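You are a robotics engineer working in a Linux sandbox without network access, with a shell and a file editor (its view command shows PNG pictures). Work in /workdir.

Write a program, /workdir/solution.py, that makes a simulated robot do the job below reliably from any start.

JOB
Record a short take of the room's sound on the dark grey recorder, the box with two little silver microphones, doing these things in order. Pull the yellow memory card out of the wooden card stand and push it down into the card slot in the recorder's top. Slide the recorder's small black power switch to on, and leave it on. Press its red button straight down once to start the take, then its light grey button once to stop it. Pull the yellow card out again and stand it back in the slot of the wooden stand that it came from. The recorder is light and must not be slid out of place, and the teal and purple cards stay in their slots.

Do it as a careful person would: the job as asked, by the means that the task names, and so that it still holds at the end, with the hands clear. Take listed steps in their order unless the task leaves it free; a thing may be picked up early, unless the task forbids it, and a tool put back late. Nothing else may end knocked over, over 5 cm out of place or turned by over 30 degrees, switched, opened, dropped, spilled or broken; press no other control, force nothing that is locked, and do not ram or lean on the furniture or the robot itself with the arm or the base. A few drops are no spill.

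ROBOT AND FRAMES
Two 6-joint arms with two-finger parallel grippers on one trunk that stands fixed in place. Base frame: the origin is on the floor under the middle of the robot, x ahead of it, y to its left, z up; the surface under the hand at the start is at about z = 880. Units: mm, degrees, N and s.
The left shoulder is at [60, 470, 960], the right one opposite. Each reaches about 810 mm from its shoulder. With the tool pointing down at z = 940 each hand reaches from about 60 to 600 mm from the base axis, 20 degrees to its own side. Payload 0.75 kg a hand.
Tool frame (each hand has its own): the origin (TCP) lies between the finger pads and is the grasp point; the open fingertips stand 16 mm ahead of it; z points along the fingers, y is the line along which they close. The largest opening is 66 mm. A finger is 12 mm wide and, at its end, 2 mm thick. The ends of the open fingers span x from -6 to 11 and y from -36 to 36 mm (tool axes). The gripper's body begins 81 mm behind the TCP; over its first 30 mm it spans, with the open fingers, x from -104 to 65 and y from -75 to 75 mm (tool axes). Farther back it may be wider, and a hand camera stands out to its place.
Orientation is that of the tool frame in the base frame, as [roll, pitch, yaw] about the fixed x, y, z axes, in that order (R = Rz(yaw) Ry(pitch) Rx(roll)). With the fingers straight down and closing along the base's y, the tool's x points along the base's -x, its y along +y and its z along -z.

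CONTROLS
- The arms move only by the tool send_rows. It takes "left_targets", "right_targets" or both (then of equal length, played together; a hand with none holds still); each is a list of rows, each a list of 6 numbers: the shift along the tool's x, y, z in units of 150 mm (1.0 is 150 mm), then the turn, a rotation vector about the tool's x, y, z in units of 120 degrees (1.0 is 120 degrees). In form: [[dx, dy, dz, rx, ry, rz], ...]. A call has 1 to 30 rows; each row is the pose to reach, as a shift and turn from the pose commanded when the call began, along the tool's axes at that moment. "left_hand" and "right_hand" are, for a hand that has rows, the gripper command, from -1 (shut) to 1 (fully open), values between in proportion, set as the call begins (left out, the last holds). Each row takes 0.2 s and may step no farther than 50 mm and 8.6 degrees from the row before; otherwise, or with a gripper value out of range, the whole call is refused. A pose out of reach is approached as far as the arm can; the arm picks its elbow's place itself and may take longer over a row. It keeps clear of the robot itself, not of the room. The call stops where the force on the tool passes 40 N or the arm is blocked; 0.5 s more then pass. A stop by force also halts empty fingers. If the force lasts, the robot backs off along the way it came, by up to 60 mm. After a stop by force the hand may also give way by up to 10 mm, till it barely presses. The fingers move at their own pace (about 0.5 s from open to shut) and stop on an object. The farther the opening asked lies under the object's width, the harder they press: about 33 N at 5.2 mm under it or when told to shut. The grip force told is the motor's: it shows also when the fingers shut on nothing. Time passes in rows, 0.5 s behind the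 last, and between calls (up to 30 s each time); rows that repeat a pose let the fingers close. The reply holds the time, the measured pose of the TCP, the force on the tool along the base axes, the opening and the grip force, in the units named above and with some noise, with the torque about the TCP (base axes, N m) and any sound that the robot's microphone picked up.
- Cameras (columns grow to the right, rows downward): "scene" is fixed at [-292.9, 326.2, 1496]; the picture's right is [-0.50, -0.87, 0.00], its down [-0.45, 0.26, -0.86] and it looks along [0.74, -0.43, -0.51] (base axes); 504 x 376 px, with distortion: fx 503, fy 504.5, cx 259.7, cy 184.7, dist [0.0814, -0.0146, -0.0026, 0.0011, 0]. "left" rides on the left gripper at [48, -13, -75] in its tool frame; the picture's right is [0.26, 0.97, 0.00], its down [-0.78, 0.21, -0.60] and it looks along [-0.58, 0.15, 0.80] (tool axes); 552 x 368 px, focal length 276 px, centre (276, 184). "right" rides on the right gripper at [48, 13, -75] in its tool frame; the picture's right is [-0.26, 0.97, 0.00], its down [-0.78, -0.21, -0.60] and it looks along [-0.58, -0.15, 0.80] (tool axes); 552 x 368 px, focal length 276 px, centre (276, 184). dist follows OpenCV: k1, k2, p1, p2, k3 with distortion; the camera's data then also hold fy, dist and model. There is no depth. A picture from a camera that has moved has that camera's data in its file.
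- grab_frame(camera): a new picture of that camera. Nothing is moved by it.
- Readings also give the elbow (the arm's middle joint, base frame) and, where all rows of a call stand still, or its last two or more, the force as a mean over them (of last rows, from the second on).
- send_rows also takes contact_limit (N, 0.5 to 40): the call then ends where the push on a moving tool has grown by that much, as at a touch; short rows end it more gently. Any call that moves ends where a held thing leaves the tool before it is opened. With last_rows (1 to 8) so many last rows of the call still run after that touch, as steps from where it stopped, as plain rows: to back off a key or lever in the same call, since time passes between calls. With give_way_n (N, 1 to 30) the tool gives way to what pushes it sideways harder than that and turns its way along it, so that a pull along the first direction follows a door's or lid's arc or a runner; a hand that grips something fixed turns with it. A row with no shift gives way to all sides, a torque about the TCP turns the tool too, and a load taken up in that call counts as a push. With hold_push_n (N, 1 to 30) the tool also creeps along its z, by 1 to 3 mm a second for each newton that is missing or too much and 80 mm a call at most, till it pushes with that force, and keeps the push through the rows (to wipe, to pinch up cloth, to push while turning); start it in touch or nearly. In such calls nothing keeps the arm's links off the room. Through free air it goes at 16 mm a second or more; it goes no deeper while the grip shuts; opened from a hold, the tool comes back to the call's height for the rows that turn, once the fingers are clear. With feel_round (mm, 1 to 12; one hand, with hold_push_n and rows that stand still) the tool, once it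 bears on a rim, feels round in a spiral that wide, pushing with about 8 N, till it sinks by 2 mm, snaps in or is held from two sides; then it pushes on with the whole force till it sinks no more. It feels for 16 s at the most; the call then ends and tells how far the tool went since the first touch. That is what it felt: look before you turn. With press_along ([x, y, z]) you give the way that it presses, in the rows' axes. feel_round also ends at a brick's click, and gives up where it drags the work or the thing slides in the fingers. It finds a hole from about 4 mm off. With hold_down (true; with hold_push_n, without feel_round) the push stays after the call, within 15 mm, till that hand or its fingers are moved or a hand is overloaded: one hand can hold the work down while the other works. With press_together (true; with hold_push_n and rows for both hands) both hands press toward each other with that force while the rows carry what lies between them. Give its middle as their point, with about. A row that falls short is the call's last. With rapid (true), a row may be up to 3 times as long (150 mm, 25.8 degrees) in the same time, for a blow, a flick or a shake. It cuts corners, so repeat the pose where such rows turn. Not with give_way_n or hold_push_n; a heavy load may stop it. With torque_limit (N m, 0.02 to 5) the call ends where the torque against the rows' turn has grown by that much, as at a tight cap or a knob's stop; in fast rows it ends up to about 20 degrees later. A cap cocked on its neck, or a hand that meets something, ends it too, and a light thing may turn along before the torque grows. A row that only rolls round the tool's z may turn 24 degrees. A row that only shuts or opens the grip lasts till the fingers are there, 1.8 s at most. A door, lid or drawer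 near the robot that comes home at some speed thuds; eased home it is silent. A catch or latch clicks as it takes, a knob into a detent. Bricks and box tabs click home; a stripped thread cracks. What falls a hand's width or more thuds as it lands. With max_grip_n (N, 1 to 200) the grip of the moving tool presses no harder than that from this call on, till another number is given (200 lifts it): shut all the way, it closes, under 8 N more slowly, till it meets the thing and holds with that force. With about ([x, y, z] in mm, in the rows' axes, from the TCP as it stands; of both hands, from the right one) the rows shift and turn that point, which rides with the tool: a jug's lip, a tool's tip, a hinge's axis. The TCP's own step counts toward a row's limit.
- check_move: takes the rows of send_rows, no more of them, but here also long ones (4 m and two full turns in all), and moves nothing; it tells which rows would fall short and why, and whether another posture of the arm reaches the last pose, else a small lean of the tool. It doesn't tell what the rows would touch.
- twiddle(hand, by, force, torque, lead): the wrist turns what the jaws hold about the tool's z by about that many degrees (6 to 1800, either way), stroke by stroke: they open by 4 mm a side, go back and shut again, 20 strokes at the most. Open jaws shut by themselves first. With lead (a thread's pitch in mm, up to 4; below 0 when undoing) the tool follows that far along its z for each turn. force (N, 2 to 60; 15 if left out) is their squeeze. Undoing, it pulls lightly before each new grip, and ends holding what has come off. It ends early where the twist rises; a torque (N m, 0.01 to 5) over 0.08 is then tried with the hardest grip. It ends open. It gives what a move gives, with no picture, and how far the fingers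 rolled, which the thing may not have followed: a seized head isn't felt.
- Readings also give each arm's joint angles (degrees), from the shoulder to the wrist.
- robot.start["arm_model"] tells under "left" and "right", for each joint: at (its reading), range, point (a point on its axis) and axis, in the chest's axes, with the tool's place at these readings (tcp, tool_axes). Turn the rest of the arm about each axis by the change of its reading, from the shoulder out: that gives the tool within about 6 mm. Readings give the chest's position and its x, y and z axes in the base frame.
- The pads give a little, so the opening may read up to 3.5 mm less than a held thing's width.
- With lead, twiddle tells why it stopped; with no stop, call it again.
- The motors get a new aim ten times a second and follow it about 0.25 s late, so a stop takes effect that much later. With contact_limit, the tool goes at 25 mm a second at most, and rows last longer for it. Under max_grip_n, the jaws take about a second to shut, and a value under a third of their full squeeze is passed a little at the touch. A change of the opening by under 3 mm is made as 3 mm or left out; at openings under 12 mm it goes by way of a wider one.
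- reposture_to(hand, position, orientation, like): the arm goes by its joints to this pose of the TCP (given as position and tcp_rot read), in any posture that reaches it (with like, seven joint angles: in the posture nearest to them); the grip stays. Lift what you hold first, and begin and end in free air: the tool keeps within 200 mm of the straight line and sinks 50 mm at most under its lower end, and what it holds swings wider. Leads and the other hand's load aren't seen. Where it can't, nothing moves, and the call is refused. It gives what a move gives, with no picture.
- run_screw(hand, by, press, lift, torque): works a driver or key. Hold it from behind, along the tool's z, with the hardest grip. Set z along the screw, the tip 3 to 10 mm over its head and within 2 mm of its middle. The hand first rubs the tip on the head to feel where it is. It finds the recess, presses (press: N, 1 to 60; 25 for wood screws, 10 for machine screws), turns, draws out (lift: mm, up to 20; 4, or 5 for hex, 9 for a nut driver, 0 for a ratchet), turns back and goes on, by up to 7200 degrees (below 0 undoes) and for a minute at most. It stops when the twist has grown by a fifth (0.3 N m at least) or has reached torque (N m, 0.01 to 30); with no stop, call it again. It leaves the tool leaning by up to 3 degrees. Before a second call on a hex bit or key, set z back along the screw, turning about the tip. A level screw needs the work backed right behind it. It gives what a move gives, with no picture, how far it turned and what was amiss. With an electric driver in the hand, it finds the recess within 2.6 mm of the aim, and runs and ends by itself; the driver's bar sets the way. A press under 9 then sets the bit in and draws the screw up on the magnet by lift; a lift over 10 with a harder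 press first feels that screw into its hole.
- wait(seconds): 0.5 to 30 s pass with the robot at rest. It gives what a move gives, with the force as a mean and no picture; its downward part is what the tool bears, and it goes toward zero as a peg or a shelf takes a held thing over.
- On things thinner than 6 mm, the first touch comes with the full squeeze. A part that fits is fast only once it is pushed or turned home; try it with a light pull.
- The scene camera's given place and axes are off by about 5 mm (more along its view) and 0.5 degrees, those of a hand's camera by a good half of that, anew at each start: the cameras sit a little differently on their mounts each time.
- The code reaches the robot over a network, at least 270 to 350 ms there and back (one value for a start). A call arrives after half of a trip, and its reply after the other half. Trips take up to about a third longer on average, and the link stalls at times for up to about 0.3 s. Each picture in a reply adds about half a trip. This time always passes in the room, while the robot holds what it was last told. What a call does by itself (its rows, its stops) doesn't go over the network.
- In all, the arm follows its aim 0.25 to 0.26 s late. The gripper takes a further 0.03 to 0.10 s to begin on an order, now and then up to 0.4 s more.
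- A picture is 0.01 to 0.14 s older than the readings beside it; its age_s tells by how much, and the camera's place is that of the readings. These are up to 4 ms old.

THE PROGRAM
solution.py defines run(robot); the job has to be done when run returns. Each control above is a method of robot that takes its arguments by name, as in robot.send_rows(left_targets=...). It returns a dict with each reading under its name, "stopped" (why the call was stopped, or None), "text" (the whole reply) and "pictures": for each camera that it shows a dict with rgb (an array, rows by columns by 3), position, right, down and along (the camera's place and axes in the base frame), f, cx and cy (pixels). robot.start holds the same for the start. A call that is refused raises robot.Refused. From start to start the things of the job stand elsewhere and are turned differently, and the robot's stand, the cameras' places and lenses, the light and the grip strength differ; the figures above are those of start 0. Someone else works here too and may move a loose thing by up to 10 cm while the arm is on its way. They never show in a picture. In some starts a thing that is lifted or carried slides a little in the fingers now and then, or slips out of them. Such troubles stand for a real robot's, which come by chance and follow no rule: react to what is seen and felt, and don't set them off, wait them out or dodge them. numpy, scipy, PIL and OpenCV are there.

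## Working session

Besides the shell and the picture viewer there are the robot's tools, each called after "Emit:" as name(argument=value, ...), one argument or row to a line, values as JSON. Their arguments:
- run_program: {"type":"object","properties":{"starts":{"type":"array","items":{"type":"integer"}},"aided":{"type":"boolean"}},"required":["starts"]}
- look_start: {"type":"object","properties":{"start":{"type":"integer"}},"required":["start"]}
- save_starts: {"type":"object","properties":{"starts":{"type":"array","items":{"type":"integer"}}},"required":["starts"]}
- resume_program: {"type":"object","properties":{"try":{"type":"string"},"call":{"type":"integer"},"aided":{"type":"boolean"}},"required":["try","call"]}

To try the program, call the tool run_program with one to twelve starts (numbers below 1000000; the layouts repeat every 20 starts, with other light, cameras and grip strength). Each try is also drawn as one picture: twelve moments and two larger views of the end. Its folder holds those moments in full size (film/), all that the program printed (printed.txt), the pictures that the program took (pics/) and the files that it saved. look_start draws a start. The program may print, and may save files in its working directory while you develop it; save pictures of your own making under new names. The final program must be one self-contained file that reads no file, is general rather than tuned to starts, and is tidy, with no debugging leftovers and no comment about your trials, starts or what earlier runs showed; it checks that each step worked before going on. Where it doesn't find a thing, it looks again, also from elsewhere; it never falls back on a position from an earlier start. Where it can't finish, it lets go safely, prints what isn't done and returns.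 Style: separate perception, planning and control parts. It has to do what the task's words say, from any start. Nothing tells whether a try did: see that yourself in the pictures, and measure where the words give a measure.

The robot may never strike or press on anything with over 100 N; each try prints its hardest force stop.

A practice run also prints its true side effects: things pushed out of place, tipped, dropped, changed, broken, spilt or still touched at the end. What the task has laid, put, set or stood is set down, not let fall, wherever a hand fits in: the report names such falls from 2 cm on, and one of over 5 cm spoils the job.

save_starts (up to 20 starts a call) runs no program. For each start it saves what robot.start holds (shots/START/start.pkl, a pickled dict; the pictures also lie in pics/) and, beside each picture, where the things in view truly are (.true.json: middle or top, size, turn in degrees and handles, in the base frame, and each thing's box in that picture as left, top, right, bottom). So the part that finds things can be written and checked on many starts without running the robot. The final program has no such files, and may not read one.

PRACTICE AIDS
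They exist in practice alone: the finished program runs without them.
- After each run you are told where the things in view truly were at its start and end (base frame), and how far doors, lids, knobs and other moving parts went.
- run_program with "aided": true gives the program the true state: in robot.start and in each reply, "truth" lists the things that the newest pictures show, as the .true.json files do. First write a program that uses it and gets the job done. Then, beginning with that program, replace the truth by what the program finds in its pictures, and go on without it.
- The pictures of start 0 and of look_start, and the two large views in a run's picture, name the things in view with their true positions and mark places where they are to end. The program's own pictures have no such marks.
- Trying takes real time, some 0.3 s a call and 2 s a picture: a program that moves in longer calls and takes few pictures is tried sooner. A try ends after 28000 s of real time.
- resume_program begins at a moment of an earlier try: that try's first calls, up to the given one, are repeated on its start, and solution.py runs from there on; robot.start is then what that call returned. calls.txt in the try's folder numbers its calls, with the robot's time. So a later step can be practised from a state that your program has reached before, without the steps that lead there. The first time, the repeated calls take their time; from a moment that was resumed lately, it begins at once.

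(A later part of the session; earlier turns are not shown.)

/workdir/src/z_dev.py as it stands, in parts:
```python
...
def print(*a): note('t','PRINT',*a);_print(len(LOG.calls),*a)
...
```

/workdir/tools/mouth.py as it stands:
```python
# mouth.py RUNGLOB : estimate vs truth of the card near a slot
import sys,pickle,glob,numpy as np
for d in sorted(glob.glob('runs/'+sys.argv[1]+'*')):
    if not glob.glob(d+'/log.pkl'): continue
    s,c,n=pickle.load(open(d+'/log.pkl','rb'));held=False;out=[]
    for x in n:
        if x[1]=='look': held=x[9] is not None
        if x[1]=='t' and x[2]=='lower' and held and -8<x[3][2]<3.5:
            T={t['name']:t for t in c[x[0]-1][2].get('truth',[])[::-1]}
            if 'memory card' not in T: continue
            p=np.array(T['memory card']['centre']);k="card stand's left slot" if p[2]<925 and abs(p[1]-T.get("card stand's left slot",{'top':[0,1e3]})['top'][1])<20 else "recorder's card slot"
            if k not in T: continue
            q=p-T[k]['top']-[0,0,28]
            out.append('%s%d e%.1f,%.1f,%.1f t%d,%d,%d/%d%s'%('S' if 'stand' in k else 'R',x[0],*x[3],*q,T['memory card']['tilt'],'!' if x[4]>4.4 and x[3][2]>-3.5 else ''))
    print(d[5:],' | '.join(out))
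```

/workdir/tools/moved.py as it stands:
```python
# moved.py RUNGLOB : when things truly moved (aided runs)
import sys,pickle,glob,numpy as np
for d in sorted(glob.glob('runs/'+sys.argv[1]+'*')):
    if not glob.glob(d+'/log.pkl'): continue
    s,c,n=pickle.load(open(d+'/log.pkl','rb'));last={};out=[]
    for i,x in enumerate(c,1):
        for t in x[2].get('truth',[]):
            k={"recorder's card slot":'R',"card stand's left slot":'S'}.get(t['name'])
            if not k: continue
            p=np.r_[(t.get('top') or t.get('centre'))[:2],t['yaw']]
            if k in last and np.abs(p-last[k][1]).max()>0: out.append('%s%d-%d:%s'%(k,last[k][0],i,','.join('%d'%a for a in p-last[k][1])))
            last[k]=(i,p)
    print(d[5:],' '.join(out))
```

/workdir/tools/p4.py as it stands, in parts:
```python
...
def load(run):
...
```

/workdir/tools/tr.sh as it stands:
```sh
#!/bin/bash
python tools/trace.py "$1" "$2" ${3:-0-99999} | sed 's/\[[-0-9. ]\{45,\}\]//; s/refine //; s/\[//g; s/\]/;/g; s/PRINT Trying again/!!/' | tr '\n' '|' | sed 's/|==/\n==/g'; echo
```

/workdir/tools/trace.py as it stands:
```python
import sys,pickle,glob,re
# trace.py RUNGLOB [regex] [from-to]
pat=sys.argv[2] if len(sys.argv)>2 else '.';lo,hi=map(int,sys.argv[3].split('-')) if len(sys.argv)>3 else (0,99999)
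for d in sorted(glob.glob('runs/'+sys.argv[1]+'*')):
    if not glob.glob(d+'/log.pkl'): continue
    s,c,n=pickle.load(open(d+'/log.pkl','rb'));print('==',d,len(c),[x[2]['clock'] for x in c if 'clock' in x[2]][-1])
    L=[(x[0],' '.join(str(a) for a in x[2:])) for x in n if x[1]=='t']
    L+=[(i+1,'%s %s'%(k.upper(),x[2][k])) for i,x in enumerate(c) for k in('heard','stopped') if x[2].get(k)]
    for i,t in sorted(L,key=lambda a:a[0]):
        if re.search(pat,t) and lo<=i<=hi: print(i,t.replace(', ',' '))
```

Emit:
run_program(
  starts=[11,9,15,19,14],
  aided=true,
)

```text
start 11: the program ran to its end; ended at 325 s after 259 calls; force stops 0; side effects: none; picture: runs/019_start11/film.png
truly, at the start (base frame, mm): memory card middle [500.0, 45.0, 902.0], turned -90.0 degrees; recorder's card slot top [545.0, 125.0, 906.0], turned -90.0 degrees; recorder power switch middle [486.0, 120.0, 923.0], slid to 0.0 (shut 0.0, open 12.0); recorder's red button middle [492.0, 235.0, 920.0], slid to -0.0 (shut 0.0, open 2.0); recorder's grey button middle [492.0, 190.0, 920.0], slid to -0.0 (shut 0.0, open 2.0); card stand's left slot top [500.0, 45.0, 886.0], turned -90.0 degrees; lid middle [380.0, -744.0, 1058.0], turned -68.0 degrees; guitar lead middle [520.0, -459.0, 1152.0]; phones knob middle [416.0, -596.0, 960.0], turned to 60.0 degrees (shut 0.0, open 270.0); effects send knob middle [390.0, -534.0, 957.0], turned to 135.0 degrees (shut 0.0, open 270.0); effects bass knob middle [421.0, -532.0, 961.0], turned to 135.0 degrees (shut 0.0, open 270.0); mixer power switch middle [456.0, -598.0, 964.0], slid to -0.0 (shut 0.0, open 12.0); phantom power switch middle [454.0, -566.0, 964.0], slid to -0.0 (shut 0.0, open 12.0); effects treble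 knob middle [452.0, -531.0, 966.0], turned to 135.0 degrees (shut 0.0, open 270.0); effects pan knob middle [360.0, -535.0, 951.0], turned to 135.0 degrees (shut 0.0, open 270.0); aux send knob middle [389.0, -503.0, 957.0], turned to 135.0 degrees (shut 0.0, open 270.0)
truly, at the end (base frame, mm): memory card middle [499.0, 44.0, 902.0], turned -90.0 degrees; recorder's card slot top [547.0, 124.0, 906.0], turned -91.0 degrees; recorder power switch middle [499.0, 119.0, 923.0], slid to 11.9 (shut 0.0, open 12.0); recorder's red button middle [495.0, 234.0, 920.0], slid to -0.0 (shut 0.0, open 2.0); recorder's grey button middle [494.0, 189.0, 920.0], slid to -0.0 (shut 0.0, open 2.0); card stand's left slot top [499.0, 45.0, 886.0], turned -89.0 degrees; lid middle [380.0, -744.0, 1058.0], turned -68.0 degrees; guitar lead middle [520.0, -459.0, 1152.0]; phones knob middle [416.0, -596.0, 960.0], turned to 60.0 degrees (shut 0.0, open 270.0); effects send knob middle [390.0, -534.0, 957.0], turned to 135.0 degrees (shut 0.0, open 270.0); effects bass knob middle [421.0, -532.0, 961.0], turned to 135.0 degrees (shut 0.0, open 270.0); mixer power switch middle [456.0, -598.0, 964.0], slid to -0.0 (shut 0.0, open 12.0); phantom power switch middle [454.0, -566.0, 964.0], slid to -0.0 (shut 0.0, open 12.0); effects treble knob middle [452.0, -531.0, 966.0], turned to 135.0 degrees (shut 0.0, open 270.0); effects pan knob middle [360.0, -535.0, 951.0], turned to 135.0 degrees (shut 0.0, open 270.0); aux send knob middle [389.0, -503.0, 957.0], turned to 135.0 degrees (shut 0.0, open 270.0)
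truly, parts that move: recorder power switch slides from 0 (shut) to 12 (open) mm: 0 at the start, 0 to 11.9 on the way, 11.9 at the end; recorder's red button slides from 0 (shut) to 2 (open) mm: -0 at the start, -0 to 2 on the way, -0 at the end; recorder's grey button slides from 0 (shut) to 2 (open) mm: -0 at the start, -0 to 2 on the way, -0 at the end; phones knob turns from 0 (shut) to 270 (open) degrees: 60 at the start, 60 to 60 on the way, 60 at the end; effects send knob turns from 0 (shut) to 270 (open) degrees: 135 at the start, 135 to 135 on the way, 135 at the end; effects bass knob turns from 0 (shut) to 270 (open) degrees: 135 at the start, 135 to 135 on the way, 135 at the end; mixer power switch slides from 0 (shut) to 12 (open) mm: -0 at the start, -0 to -0 on the way, -0 at the end; phantom power switch slides from 0 (shut) to 12 (open) mm: -0 at the start, -0 to -0 on the way, -0 at the end
174 Trying again: the fingers didn't get round the card.
258 The take is recorded and the yellow card is back in the stand.

start 9: the program ran to its end; ended at 281 s after 227 calls; force stops 0; side effects: none; picture: runs/019_start9/film.png
truly, at the start (base frame, mm): memory card middle [370.0, 115.0, 902.0], turned -90.0 degrees; recorder's card slot top [415.0, 195.0, 906.0], turned -90.0 degrees; recorder power switch middle [356.0, 190.0, 923.0], slid to 0.0 (shut 0.0, open 12.0); recorder's red button middle [362.0, 305.0, 920.0], slid to -0.0 (shut 0.0, open 2.0); recorder's grey button middle [362.0, 260.0, 920.0], slid to -0.0 (shut 0.0, open 2.0); card stand's left slot top [370.0, 115.0, 886.0], turned -90.0 degrees; lid middle [430.0, -744.0, 1058.0], turned -68.0 degrees; effects pan knob middle [410.0, -535.0, 951.0],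 turned to 135.0 degrees (shut 0.0, open 270.0); phones knob middle [466.0, -596.0, 960.0], turned to 60.0 degrees (shut 0.0, open 270.0); effects send knob middle [440.0, -534.0, 957.0], turned to 135.0 degrees (shut 0.0, open 270.0); effects bass knob middle [471.0, -532.0, 961.0], turned to 135.0 degrees (shut 0.0, open 270.0); aux pan knob middle [408.0, -504.0, 951.0], turned to 135.0 degrees (shut 0.0, open 270.0); aux send knob middle [439.0, -503.0, 957.0], turned to 135.0 degrees (shut 0.0, open 270.0); guitar lead middle [570.0, -459.0, 1152.0]; phantom power switch middle [504.0, -566.0, 964.0], slid to -0.0 (shut 0.0, open 12.0); mixer power switch middle [506.0, -598.0, 964.0], slid to -0.0 (shut 0.0, open 12.0)
truly, at the end (base frame, mm): memory card middle [370.0, 114.0, 902.0], turned -90.0 degrees; recorder's card slot top [416.0, 194.0, 906.0], turned -90.0 degrees; recorder power switch middle [369.0, 189.0, 923.0], slid to 11.6 (shut 0.0, open 12.0); recorder's red button middle [363.0, 304.0, 920.0], slid to -0.0 (shut 0.0, open 2.0); recorder's grey button middle [363.0, 259.0, 920.0], slid to -0.0 (shut 0.0, open 2.0); card stand's left slot top [370.0, 115.0, 886.0], turned -90.0 degrees; lid middle [430.0, -744.0, 1058.0], turned -68.0 degrees; effects pan knob middle [410.0, -535.0, 951.0], turned to 135.0 degrees (shut 0.0, open 270.0); phones knob middle [466.0, -596.0, 960.0], turned to 60.0 degrees (shut 0.0, open 270.0); effects send knob middle [440.0, -534.0, 957.0], turned to 135.0 degrees (shut 0.0, open 270.0); effects bass knob middle [471.0, -532.0, 961.0], turned to 135.0 degrees (shut 0.0, open 270.0); aux pan knob middle [408.0, -504.0, 951.0], turned to 135.0 degrees (shut 0.0, open 270.0); aux send knob middle [439.0, -503.0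, 957.0], turned to 135.0 degrees (shut 0.0, open 270.0); guitar lead middle [570.0, -459.0, 1152.0]; phantom power switch middle [504.0, -566.0, 964.0], slid to -0.0 (shut 0.0, open 12.0); mixer power switch middle [506.0, -598.0, 964.0], slid to -0.0 (shut 0.0, open 12.0)
truly, parts that move: recorder power switch slides from 0 (shut) to 12 (open) mm: 0 at the start, 0 to 11.6 on the way, 11.6 at the end; recorder's red button slides from 0 (shut) to 2 (open) mm: -0 at the start, -0 to 2 on the way, -0 at the end; recorder's grey button slides from 0 (shut) to 2 (open) mm: -0 at the start, -0 to 2 on the way, -0 at the end; effects pan knob turns from 0 (shut) to 270 (open) degrees: 135 at the start, 135 to 135 on the way, 135 at the end; phones knob turns from 0 (shut) to 270 (open) degrees: 60 at the start, 60 to 60 on the way, 60 at the end; effects send knob turns from 0 (shut) to 270 (open) degrees: 135 at the start, 135 to 135 on the way, 135 at the end; effects bass knob turns from 0 (shut) to 270 (open) degrees: 135 at the start, 135 to 135 on the way, 135 at the end; aux pan knob turns from 0 (shut) to 270 (open) degrees: 135 at the start, 135 to 135 on the way, 135 at the end
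226 The take is recorded and the yellow card is back in the stand.

start 15: the program ran to its end; ended at 403 s after 337 calls; force stops 0; side effects: none; picture: runs/019_start15/film.png
truly, at the start (base frame, mm): memory card middle [487.0, 95.0, 902.0], turned -90.0 degrees; recorder's card slot top [532.0, 175.0, 906.0], turned -90.0 degrees; recorder power switch middle [473.0, 170.0, 923.0], slid to 0.0 (shut 0.0, open 12.0); recorder's red button middle [479.0, 285.0, 920.0], slid to -0.0 (shut 0.0, open 2.0); recorder's grey button middle [479.0, 240.0, 920.0], slid to -0.0 (shut 0.0, open 2.0); card stand's left slot top [487.0, 95.0, 886.0], turned -90.0 degrees; aux channel fader middle [265.0, -458.0, 939.0], slid to -0.0 (shut 0.0, open 56.0); effects channel fader middle [267.0, -489.0, 939.0], slid to -0.0 (shut 0.0, open 56.0); aux pan knob middle [358.0, -454.0, 951.0], turned to 135.0 degrees (shut 0.0, open 270.0); effects pan knob middle [360.0, -485.0, 951.0], turned to 135.0 degrees (shut 0.0, open 270.0); computer channel fader middle [264.0, -427.0, 939.0], slid to -0.0 (shut 0.0, open 56.0); computer pan knob middle [357.0, -423.0, 951.0], turned to 135.0 degrees (shut 0.0, open 270.0); aux send knob middle [389.0, -453.0, 957.0], turned to 135.0 degrees (shut 0.0, open 270.0); effects send knob middle [390.0, -484.0, 957.0], turned to 135.0 degrees (shut 0.0, open 270.0); keys channel fader middle [263.0, -396.0, 939.0], slid to -0.0 (shut 0.0, open 56.0); computer send knob middle [387.0, -422.0, 957.0], turned to 135.0 degrees (shut 0.0, open 270.0)
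truly, at the end (base frame, mm): memory card middle [485.0, 95.0, 902.0], turned -88.0 degrees; recorder's card slot top [534.0, 175.0, 906.0], turned -89.0 degrees; recorder power switch middle [487.0, 169.0, 923.0], slid to 12.0 (shut 0.0, open 12.0); recorder's red button middle [480.0, 284.0, 920.0], slid to -0.0 (shut 0.0, open 2.0); recorder's grey button middle [480.0, 239.0, 920.0], slid to -0.0 (shut 0.0, open 2.0); card stand's left slot top [485.0, 95.0, 886.0], turned -89.0 degrees; aux channel fader middle [265.0, -458.0, 939.0], slid to -0.0 (shut 0.0, open 56.0); effects channel fader middle [267.0, -489.0, 939.0], slid to -0.0 (shut 0.0, open 56.0); aux pan knob middle [358.0, -454.0, 951.0], turned to 135.0 degrees (shut 0.0, open 270.0); effects pan knob middle [360.0, -485.0, 951.0], turned to 135.0 degrees (shut 0.0, open 270.0); computer channel fader middle [264.0, -427.0, 939.0], slid to -0.0 (shut 0.0, open 56.0); computer pan knob middle [357.0, -423.0, 951.0], turned to 135.0 degrees (shut 0.0, open 270.0); aux send knob middle [389.0, -453.0, 957.0], turned to 135.0 degrees (shut 0.0, open 270.0); effects send knob middle [390.0, -484.0, 957.0], turned to 135.0 degrees (shut 0.0, open 270.0); keys channel fader middle [263.0, -396.0, 939.0], slid to -0.0 (shut 0.0, open 56.0); main fader middle [269.0, -550.0, 939.0], slid to -0.0 (shut 0.0, open 56.0)
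truly, parts that move: recorder power switch slides from 0 (shut) to 12 (open) mm: 0 at the start, 0 to 12 on the way, 12 at the end; recorder's red button slides from 0 (shut) to 2 (open) mm: -0 at the start, -0 to 2 on the way, -0 at the end; recorder's grey button slides from 0 (shut) to 2 (open) mm: -0 at the start, -0 to 2 on the way, -0 at the end; aux channel fader slides from 0 (shut) to 56 (open) mm: -0 at the start, -0 to -0 on the way, -0 at the end; effects channel fader slides from 0 (shut) to 56 (open) mm: -0 at the start, -0 to -0 on the way, -0 at the end; aux pan knob turns from 0 (shut) to 270 (open) degrees: 135 at the start, 135 to 135 on the way, 135 at the end; effects pan knob turns from 0 (shut) to 270 (open) degrees: 135 at the start, 135 to 135 on the way, 135 at the end; computer channel fader slides from 0 (shut) to 56 (open) mm: -0 at the start, -0 to -0 on the way, -0 at the end
94 Trying again: the card doesn't slip into the recorder's slot.
135 Trying again: the card doesn't slip into the recorder's slot.
336 The take is recorded and the yellow card is back in the stand.

start 19: the program ran to its end; ended at 271 s after 211 calls; force stops 0; side effects: none; picture: runs/019_start19/film.png
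truly, at the start (base frame, mm): memory card middle [281.0, 45.0, 902.0], turned -90.0 degrees; recorder's card slot top [326.0, 125.0, 906.0], turned -90.0 degrees; recorder power switch middle [267.0, 120.0, 923.0], slid to 0.0 (shut 0.0, open 12.0); recorder's red button middle [273.0, 235.0, 920.0], slid to -0.0 (shut 0.0, open 2.0); recorder's grey button middle [273.0, 190.0, 920.0], slid to -0.0 (shut 0.0, open 2.0); card stand's left slot top [281.0, 45.0, 886.0], turned -90.0 degrees; lid middle [380.0, -744.0, 1058.0], turned -68.0 degrees; phones knob middle [416.0, -596.0, 960.0], turned to 60.0 degrees (shut 0.0, open 270.0); effects send knob middle [390.0, -534.0, 957.0], turned to 135.0 degrees (shut 0.0, open 270.0); effects bass knob middle [421.0, -532.0, 961.0], turned to 135.0 degrees (shut 0.0, open 270.0); phantom power switch middle [454.0, -566.0, 964.0], slid to -0.0 (shut 0.0, open 12.0); mixer power switch middle [456.0, -598.0, 964.0], slid to -0.0 (shut 0.0, open 12.0); effects treble knob middle [452.0, -531.0, 966.0], turned to 135.0 degrees (shut 0.0, open 270.0); effects pan knob middle [360.0, -535.0, 951.0], turned to 135.0 degrees (shut 0.0, open 270.0); aux send knob middle [389.0, -503.0, 957.0], turned to 135.0 degrees (shut 0.0, open 270.0); aux bass knob middle [419.0, -501.0, 961.0], turned to 135.0 degrees (shut 0.0, open 270.0)
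truly, at the end (base frame, mm): memory card middle [282.0, 44.0, 902.0], turned -90.0 degrees; recorder's card slot top [328.0, 124.0, 906.0], turned -90.0 degrees; recorder power switch middle [281.0, 119.0, 923.0], slid to 12.0 (shut 0.0, open 12.0); recorder's red button middle [274.0, 234.0, 920.0], slid to -0.0 (shut 0.0, open 2.0); recorder's grey button middle [274.0, 189.0, 920.0], slid to -0.0 (shut 0.0, open 2.0); card stand's left slot top [281.0, 45.0, 886.0], turned -90.0 degrees; lid middle [380.0, -744.0, 1058.0], turned -68.0 degrees; phones knob middle [416.0, -596.0, 960.0], turned to 60.0 degrees (shut 0.0, open 270.0); effects send knob middle [390.0, -534.0, 957.0], turned to 135.0 degrees (shut 0.0, open 270.0); effects bass knob middle [421.0, -532.0, 961.0], turned to 135.0 degrees (shut 0.0, open 270.0); phantom power switch middle [454.0, -566.0, 964.0], slid to -0.0 (shut 0.0, open 12.0); mixer power switch middle [456.0, -598.0, 964.0], slid to -0.0 (shut 0.0, open 12.0); effects treble knob middle [452.0, -531.0, 966.0], turned to 135.0 degrees (shut 0.0, open 270.0); effects pan knob middle [360.0, -535.0, 951.0], turned to 135.0 degrees (shut 0.0, open 270.0); aux send knob middle [389.0, -503.0, 957.0], turned to 135.0 degrees (shut 0.0, open 270.0); aux bass knob middle [419.0, -501.0, 961.0], turned to 135.0 degrees (shut 0.0, open 270.0)
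truly, parts that move: recorder power switch slides from 0 (shut) to 12 (open) mm: 0 at the start, 0 to 12 on the way, 12 at the end; recorder's red button slides from 0 (shut) to 2 (open) mm: -0 at the start, -0 to 2 on the way, -0 at the end; recorder's grey button slides from 0 (shut) to 2 (open) mm: -0 at the start, -0 to 2 on the way, -0 at the end; phones knob turns from 0 (shut) to 270 (open) degrees: 60 at the start, 60 to 60 on the way, 60 at the end; effects send knob turns from 0 (shut) to 270 (open) degrees: 135 at the start, 135 to 135 on the way, 135 at the end; effects bass knob turns from 0 (shut) to 270 (open) degrees: 135 at the start, 135 to 135 on the way, 135 at the end; phantom power switch slides from 0 (shut) to 12 (open) mm: -0 at the start, -0 to -0 on the way, -0 at the end; mixer power switch slides from 0 (shut) to 12 (open) mm: -0 at the start, -0 to -0 on the way, -0 at the end
210 The take is recorded and the yellow card is back in the stand.

start 14: the program ran to its end; ended at 255 s after 211 calls; force stops 0; side effects: none; picture: runs/019_start14/film.png
truly, at the start (base frame, mm): memory card middle [370.0, 159.0, 902.0], turned -90.0 degrees; recorder's card slot top [415.0, 239.0, 906.0], turned -90.0 degrees; recorder power switch middle [356.0, 234.0, 923.0], slid to 0.0 (shut 0.0, open 12.0); recorder's red button middle [362.0, 349.0, 920.0], slid to -0.0 (shut 0.0, open 2.0); recorder's grey button middle [362.0, 304.0, 920.0], slid to -0.0 (shut 0.0, open 2.0); card stand's left slot top [370.0, 159.0, 886.0], turned -90.0 degrees; aux channel fader middle [315.0, -458.0, 939.0], slid to -0.0 (shut 0.0, open 56.0); effects channel fader middle [317.0, -489.0, 939.0], slid to -0.0 (shut 0.0, open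 56.0); computer channel fader middle [314.0, -427.0, 939.0], slid to -0.0 (shut 0.0, open 56.0); keys channel fader middle [313.0, -396.0, 939.0], slid to -0.0 (shut 0.0, open 56.0); main fader middle [319.0, -550.0, 939.0], slid to -0.0 (shut 0.0, open 56.0); aux pan knob middle [408.0, -454.0, 951.0], turned to 135.0 degrees (shut 0.0, open 270.0); guitar channel fader middle [311.0, -365.0, 939.0], slid to -0.0 (shut 0.0, open 56.0); effects pan knob middle [410.0, -485.0, 951.0], turned to 135.0 degrees (shut 0.0, open 270.0); computer pan knob middle [407.0, -423.0, 951.0], turned to 135.0 degrees (shut 0.0, open 270.0); keys pan knob middle [406.0, -392.0, 951.0], turned to 135.0 degrees (shut 0.0, open 270.0)
truly, at the end (base frame, mm): memory card middle [371.0, 158.0, 902.0], turned -88.0 degrees; recorder's card slot top [419.0, 238.0, 906.0], turned -89.0 degrees; recorder power switch middle [372.0, 233.0, 923.0], slid to 12.0 (shut 0.0, open 12.0); recorder's red button middle [364.0, 348.0, 920.0], slid to -0.0 (shut 0.0, open 2.0); recorder's grey button middle [365.0, 303.0, 920.0], slid to -0.0 (shut 0.0, open 2.0); card stand's left slot top [370.0, 159.0, 886.0], turned -90.0 degrees; aux channel fader middle [315.0, -458.0, 939.0], slid to -0.0 (shut 0.0, open 56.0); effects channel fader middle [317.0, -489.0, 939.0], slid to -0.0 (shut 0.0, open 56.0); computer channel fader middle [314.0, -427.0, 939.0], slid to -0.0 (shut 0.0, open 56.0); keys channel fader middle [313.0, -396.0, 939.0], slid to -0.0 (shut 0.0, open 56.0); main fader middle [319.0, -550.0, 939.0], slid to -0.0 (shut 0.0, open 56.0); aux pan knob middle [408.0, -454.0, 951.0], turned to 135.0 degrees (shut 0.0, open 270.0); guitar channel fader middle [311.0, -365.0, 939.0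], slid to -0.0 (shut 0.0, open 56.0); effects pan knob middle [410.0, -485.0, 951.0], turned to 135.0 degrees (shut 0.0, open 270.0); computer pan knob middle [407.0, -423.0, 951.0], turned to 135.0 degrees (shut 0.0, open 270.0); keys pan knob middle [406.0, -392.0, 951.0], turned to 135.0 degrees (shut 0.0, open 270.0)
truly, parts that move: recorder power switch slides from 0 (shut) to 12 (open) mm: 0 at the start, 0 to 12 on the way, 12 at the end; recorder's red button slides from 0 (shut) to 2 (open) mm: -0 at the start, -0 to 2 on the way, -0 at the end; recorder's grey button slides from 0 (shut) to 2 (open) mm: -0 at the start, -0 to 2 on the way, -0 at the end; aux channel fader slides from 0 (shut) to 56 (open) mm: -0 at the start, -0 to -0 on the way, -0 at the end; effects channel fader slides from 0 (shut) to 56 (open) mm: -0 at the start, -0 to -0 on the way, -0 at the end; computer channel fader slides from 0 (shut) to 56 (open) mm: -0 at the start, -0 to -0 on the way, -0 at the end; keys channel fader slides from 0 (shut) to 56 (open) mm: -0 at the start, -0 to -0 on the way, -0 at the end; main fader slides from 0 (shut) to 56 (open) mm: -0 at the start, -0 to -0 on the way, -0 at the end
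210 The take is recorded and the yellow card is back in the stand.
```

```bash
cd /workdir; cat > tools/sum.py <<'E'
# sum.py RUNGLOB : clicks, reads
import sys,pickle,glob,numpy as np
for d in sorted(glob.glob('runs/'+sys.argv[1]+'*')):
    if not glob.glob(d+'/log.pkl'): continue
    s,c,n=pickle.load(open(d+'/log.pkl','rb'));T=[x for x in n if x[1]=='t']
    print(d[5:],'heard',[(i,x[2]['heard']) for i,x in enumerate(c,1) if x[2].get('heard')],'sw',[x[3] for x in T if x[2]=='switch_travel'],'like',[x[3] for x in T if x[2]=='likeness'],'yel',[x[3] for x in T if x[2]=='yellow_share'],'minagree',min(x[6][2] for x in T if x[2]=='refine' and x[4]=='main' and x[5]),'mount',[x[3] for x in T if x[2]=='calib'][-1:])
E
python tools/sum.py 019; python tools/moved.py 019; python tools/mouth.py 019_start1[15]; tools/tr.sh 019_start11 'lower|PRINT' 160-195; tools/tr.sh 019_start15 'card [TF]'
```

```text
019_start11 heard [(116, 'click, click'), (135, 'click')] sw [0.0, 11.8] like [1.0, 0.23, 0.25, 0.94] yel [1.0, 0.0, 0.0, 0.99, 1.0] minagree 0.84 mount [1.0]
019_start14 heard [(122, 'click'), (137, 'click')] sw [0.0, 12.0] like [1.0, 0.24, 0.25, 0.94] yel [1.0, 0.0, 0.0, 1.0, 1.0] minagree 0.84 mount [0.95]
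019_start15 heard [(221, 'click'), (238, 'click')] sw [0.2, 12.0] like [1.0, 0.23, 0.24, 0.93] yel [1.0, 0.0, 0.0, 1.0, 1.0] minagree 0.86 mount [0.98]
019_start19 heard [(119, 'click'), (135, 'click')] sw [0.0, 12.2] like [1.0, 0.23, 0.24, 0.92] yel [0.99, 0.0, 0.0, 1.0, 0.99] minagree 0.87 mount [0.93]
019_start9 heard [(120, 'click'), (133, 'click')] sw [0.0, 11.6] like [1.0, 0.24, 0.24, 0.94] yel [1.0, 0.0, 0.0, 1.0, 1.0] minagree 0.83 mount [0.95]
019_start11 S33-34:-1,0,1 R98-99:1,0,0 R115-116:1,-1,0 R134-135:1,0,0 R211-212:-1,0,0 R212-213:0,0,-1
019_start14 R106-107:1,0,0 R121-122:1,0,0 R136-137:1,-1,0 R164-165:1,0,1
019_start15 S34-35:-3,0,1 R205-206:1,0,0 R265-266:1,0,1 S326-327:1,0,0
019_start19 R106-107:1,0,0 R118-119:0,-1,0 R134-135:1,0,0
019_start9 R119-120:1,-1,0
019_start11 R56 e-0.2,0.2,1.8 t0,0,2/1 | R62 e0.0,-0.2,-3.6 t0,-1,-3/1 | S237 e0.3,-0.2,1.3 t0,-1,1/0 | S241 e-0.5,0.1,-3.8 t-1,0,-3/0
019_start15 R59 e-0.5,0.8,1.6 t0,1,2/1 | R89 e-0.6,0.3,1.7 t-1,1,2/1 | R94 e0.7,0.3,1.1 t0,1,2/1! | R130 e0.0,0.4,2.0 t0,0,2/1 | R135 e1.0,-0.3,1.5 t0,0,2/1! | R161 e0.2,0.0,0.7 t0,1,1/0 | R166 e-0.0,-0.3,-3.6 t0,0,-3/0 | S291 e-0.8,0.1,1.1 t0,0,2/1 | S315 e-0.7,0.5,-0.6 t0,1,0/0 | S320 e-0.4,-0.5,-4.7 t0,0,-4/0
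== runs/019_start11 259 324.5|163 lower -0.5 0.5 10.4; 6.3|173 lower 1.3 0.1 7.6; 8.6|174 !!: the fingers didn't get round the card.|
== runs/019_start15 337 402.8|39 card True 1.0 0.1 -0.4 -0.0 -0.0; -3.9 -0.1 34.3; 24.9|100 card True 1.0 0.0 0.0 0.0 0.1; -4.0 -0.1 34.3; 25.0|141 card True 1.0 0.0 0.0 -0.0 -0.0; -4.1 -0.1 34.3; 25.0|269 card True 1.0 0.1 -0.3 -0.1 -0.2; -2.9 -0.1 33.6; 25.0|
```

```bash
cd /workdir; ls; ls runs; wc -l src/*
```

```text
__pycache__
pics
runs
shots
solution.py
src
src_ctx2
start0
tools
002_start0
003_start0
004_start0
005_start2
005_start7
006_start7
007_start7
008_start0
009_start0
010_start0
010_start7
011_start0
014_start0
015_start1
015_start2
015_start3
015_start7
016_start2
016_start4
016_start5
016_start7
017_start17
017_start2
017_start4
017_start7
018_start10
018_start11
018_start6
018_start7
018_start8
018_start9
019_start11
019_start14
019_start15
019_start19
019_start9
   86 src/a_head.py
  234 src/b_see.py
   67 src/b_spot.py
  137 src/c_track.py
  105 src/d_read.py
   97 src/e_plan.py
   89 src/f_arm.py
  138 src/g_hand.py
  245 src/h_job.py
   42 src/z_dev.py
 1240 total
```

```bash
cd /workdir; cat src/h_job.py
```

```text
# ---------------------------------------------------------------------------- the job

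class Job:
    """The steps of the job. Each checks its own result and may be run again after a setback."""

    TRIES = 6
    PINCH = np.array([0.0, 2.0, 8.0])
    CARD_OPENING, BUTTON_LEAN = 23.0, 12.0
    PLAIN_SPOTS = [(-45.0, 45.0, 42.0), (-12.0, 20.0, 30.0), (40.0, 45.0, 42.0)]
    SLOT_SEARCH = [(0, 0), (0, 0), (0, 1), (0, -1), (1, 0), (-1, 0)]

    def __init__(self, robot):
        self.hand = Hand(robot)
        self.arm, self.tracker = self.hand.arm, self.hand.tracker
        self.stand_slot, self.idle_display, self.misses = None, None, 0

    def steps(self):
        return [("finding the recorder and the yellow card", self.survey),
                ("putting the yellow card into the recorder", self.load_card),
                ("switching the recorder on", lambda: self.attempt(RECORDER, self.switch_on)),
                ("starting the take", lambda: self.attempt(RECORDER, self.press, RED_BUTTON, True)),
                ("stopping the take", lambda: self.attempt(RECORDER, self.press, GREY_BUTTON, False)),
                ("standing the yellow card back in its slot", self.return_card)]

    def attempt(self, thing, step, *arguments):
        """Runs a step at a thing; after a setback the hand rises, finds the thing anew and tries again."""
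        for tries in range(1, self.TRIES + 1):
            try:
                return step(*arguments)
            except Setback as setback:
                if tries == self.TRIES:
                    raise
                print(f"Trying again: {setback}.")
                self.check_grip()
                self.hand.rise()
                self.tracker.doubt(thing)
                self.hand.find(thing)

    # ---- finding things

    def survey(self):
        for thing in (RECORDER, STAND):
            if not self.hand.guess(thing):
                self.tracker.place(thing, [*self.tracker.pose(RECORDER)[:2, 3], 0.0] if thing is STAND else [*self.hand.home[:2], 0.0])
        self.hand.go_home()
        self.hand.find(RECORDER)
        self.stand_slot = self.attempt(STAND, self.yellow_slot)

    def yellow_slot(self):
        picture, view = self.hand.find(STAND)
        shares = [yellow_share(picture, view, slot) for slot in STAND_SLOTS]
        self.shares = shares
        if max(shares) < 0.3:
            raise Setback("no yellow card shows in the stand")
        return STAND_SLOTS[int(np.argmax(shares))]

    # ---- the card

    def load_card(self):
        self.attempt(STAND, self.pull_card, STAND, self.stand_slot)
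        self.attempt(RECORDER, self.push_card, RECORDER, RECORDER_SLOT)

    def return_card(self):
        self.attempt(RECORDER, self.pull_card, RECORDER, RECORDER_SLOT)
        self.attempt(STAND, self.push_card, STAND, self.stand_slot)

    def card_lean(self):
        """One lean that serves both slots, since the card keeps its angle in the fingers."""
        places = ((STAND, self.stand_slot), (RECORDER, RECORDER_SLOT))
        return max(self.hand.lean_for(self.tracker.pose(thing), slot + UP * 35, 25.0) for thing, slot in places)

    def check_grip(self):
        if self.hand.card is not None and self.arm.opening < 0.3:
            self.hand.card = None
            raise Failure("the card has slipped out of the fingers")

    def pull_card(self, thing, slot):
        hand, lean = self.hand, self.card_lean()
        if hand.card is not None:
            return
        hand.go(thing, slot + [0, 2, 48], lean, tilts=LEAST_TILTS, opening=FULL_OPENING)
        hand.look(thing)
        hand.go(thing, slot + [0, 2, 28], lean, opening=self.CARD_OPENING)
        hand.look(thing)
        hand.lower(thing, slot + self.PINCH + UP * 6)
        hand.glance(thing)
        if np.any(np.abs(hand.settle(thing, slot + self.PINCH) - slot - self.PINCH) > [1.6, 2.5, 3.5]):
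            raise Setback("the fingers didn't get round the card")
        standing = self.tracker.pose(thing) @ frame(np.eye(3), slot - UP * SLOT_DEPTH)
        card = HeldCard(np.linalg.inv(self.tracker.true_pose(self.arm.reading)) @ standing)
        self.arm.grip(0.0, rows=4)
        if not 0.3 < self.arm.opening < CARD_SIZE[0] + 1.5:
            self.arm.grip(self.CARD_OPENING)
            raise Setback("the fingers didn't shut on the card")
        hand.card, self.misses = card, 0
        hand.lift(22.0, step=4.0)
        self.tracker.doubt(thing)
        self.check_grip()
        if thing is STAND:
            self.tracker.empty_slot = slot
        hand.rise()

    def measure_card(self):
        """Holds the card over a plain place by the stand, and sees how it sits in the fingers."""
        hand = self.hand
        for spot_by_stand in self.PLAIN_SPOTS:
            lean = max(min(hand.card.lean, MOST_LEAN), hand.lean_for(self.tracker.pose(STAND), np.array(spot_by_stand) + UP * 20, 10.0))
            hand.go(STAND, spot_by_stand, lean, hand.card.foot, tilts=LEAST_TILTS)
            hand.glance(STAND)
            self.check_grip()
            if hand.card.measure(hand.frame_data, self.tracker.mount):
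                return
        raise Setback("the card doesn't show clearly between the fingers")

    def push_card(self, thing, slot):
        hand = self.hand
        if hand.card is not None:
            self.measure_card()
            self.insert_card(thing, slot)
        hand.go(thing, slot + [-25, 0, 55], 25.0, tilts=SLANTING_TILTS, opening=FULL_OPENING)
        self.share = yellow_share(*hand.look(thing), slot)
        if self.share < 0.3:
            raise Setback(f"the yellow card doesn't show in the {thing.name}'s slot")

    def line_up(self, thing, slot):
        """Steers the card's foot down to the slot's mouth; a pass that drifts off is begun anew."""
        hand, foot = self.hand, self.hand.card.foot
        lean = np.clip(hand.card.lean, hand.lean_for(self.tracker.pose(thing), slot + UP * 25, 5.0), MOST_LEAN)
        hand.go(thing, slot + [-8, 28, 44], lean, foot, tilts=LEAST_TILTS)
        hand.look(thing)
        for leeway in (0.7, 0.8, 0.9, np.inf):
            hand.go(thing, slot + UP * 32, lean, foot, tilts=LEAST_TILTS)
            hand.look(thing)
            hand.go(thing, slot + UP * 18, lean, foot, step=5.0)
            hand.look(thing)
            hand.lower(thing, slot + UP * 7, foot)
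            hand.glance(thing)
            if np.abs(hand.lower(thing, slot + UP * 2.2, foot, give=7.0)[0] - slot)[:2].max() < leeway:
                return

    def insert_card(self, thing, slot):
        hand, foot = self.hand, self.hand.card.foot
        aim = slot + [*self.SLOT_SEARCH[self.misses % len(self.SLOT_SEARCH)], 0.0]
        self.line_up(thing, aim)
        depth = -hand.lower(thing, aim - UP * 4, foot, give=5.0)[0][2]
        if depth > 2.0:
            depth = -hand.lower(thing, aim - UP * (SLOT_DEPTH - 2), foot, give=7.0)[0][2]
        if depth < SLOT_DEPTH - 4.5:
            self.misses += 1
            raise Setback(f"the card doesn't slip into the {thing.name}'s slot")
        hand.settle(thing, aim - UP * (SLOT_DEPTH + 8), foot, give=4.5)
        hand.card = None
        self.arm.grip(self.CARD_OPENING)
        hand.lift(35.0)
        self.tracker.doubt(thing)
        if thing is STAND:
            self.tracker.empty_slot = None

    # ---- the recorder's controls

    def switch_on(self):
        """Pinches the switch with the fingers centred just beyond on: the front finger slides it there."""
        hand, on = self.hand, SWITCH_OFF + [SWITCH_TRAVEL + 1.8, 0.0, 0.0]
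        lean = hand.lean_for(self.tracker.pose(RECORDER), on + UP * 45, 15.0)
        hand.go(RECORDER, on + UP * 35, lean, tilts=LEAST_TILTS, opening=FULL_OPENING)
        travel = switch_travel(*hand.look(RECORDER))
        if travel is None or travel < SWITCH_TRAVEL - 1.0:
            hand.go(RECORDER, on + [0, 2, 12], lean, FINGERTIP_CORNER, step=5.0, opening=46.0)
            hand.look(RECORDER)
            if hand.settle(RECORDER, on + [0, 2, -4.5], FINGERTIP_CORNER)[2] > SWITCH_OFF[2] - 2:
                raise Setback("the fingers are blocked above the switch")
            for opening in (30.0, 20.0, 13.0, 8.0):
                self.arm.grip(opening, rows=4, force=8)
            self.arm.grip(20.0, force=8)
            hand.lift(35.0)
            self.tracker.doubt(RECORDER)
            travel = switch_travel(*hand.look(RECORDER))
        self.travel = travel
        if travel is None or travel < SWITCH_TRAVEL - 1.2:
            raise Setback("the switch hasn't reached on")

    def read_display(self):
        self.hand.go(RECORDER, [-12, 15, 55], self.BUTTON_LEAN, tilts=ROOMY_TILTS, opening=FULL_OPENING)
        sight = self.hand.look(RECORDER)
        if not display_is_lit(*sight):
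            raise Setback("the display is dark")
        return display_image(*sight)

    def is_recording(self):
        image = self.read_display()
        if self.idle_display is None:
            self.idle_display = image
        self.like = likeness(image, self.idle_display)
        return self.like < 0.55

    def press(self, button, to_record):
        """Presses a button once with the shut fingers, unless the display shows that it has been done."""
        hand, lean = self.hand, self.BUTTON_LEAN
        if self.is_recording() == to_record:
            return
        hand.go(RECORDER, button + UP * 28, lean, FINGERTIP_CORNER, ROOMY_TILTS, opening=0.0)
        hand.go(RECORDER, button + UP * 13, lean, FINGERTIP_CORNER, ROOMY_TILTS, step=6.0)
        hand.glance(RECORDER)
        hand.lower(RECORDER, button + UP * 3, FINGERTIP_CORNER)
        clicks = self.arm.clicks
        for depth in (9.0, 4.0, 4.0, 4.0):
            self.arm.shift(-UP * depth, rows=2)
            if self.arm.clicks > clicks:
                break
        self.arm.snatch_up()
        if self.is_recording() != to_record:
            raise Setback("the display doesn't show that the button was pressed")

    # ---- ending

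    def withdraw(self):
        """Leaves the hand empty and clear; a card that is still held is set down on the table."""
        hand = self.hand
        if hand.card is not None:
            hand.rise()
            spot_on_table = np.array([-45.0, 0.0, -STAND_SIZE[2]])
            lean = hand.lean_for(self.tracker.pose(STAND), spot_on_table + UP * 60, 15.0)
            hand.go(STAND, spot_on_table + UP * 60, lean, hand.card.foot, tilts=LEAST_TILTS)
            hand.go(STAND, spot_on_table + UP * 12, lean, hand.card.foot, tilts=LEAST_TILTS, step=6.0)
            hand.lower(STAND, spot_on_table - UP * 5, hand.card.foot, give=3.0)
            hand.card = None
        if self.arm.opening < self.CARD_OPENING:
            self.arm.grip(self.CARD_OPENING)
        hand.go_home()


def run(robot):
    job = Job(robot)
    steps = job.steps()
    try:
        while steps:
            steps[0][1]()
            steps.pop(0)
        print("The take is recorded and the yellow card is back in the stand.")
    except (Failure, robot.Refused) as failure:
        print(f"Stopped because {failure}. Not done: {'; '.join(name for name, _ in steps)}.")
    try:
        job.withdraw()
    except (Failure, robot.Refused) as failure:
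        print(f"The hand couldn't withdraw: {failure}.")
```

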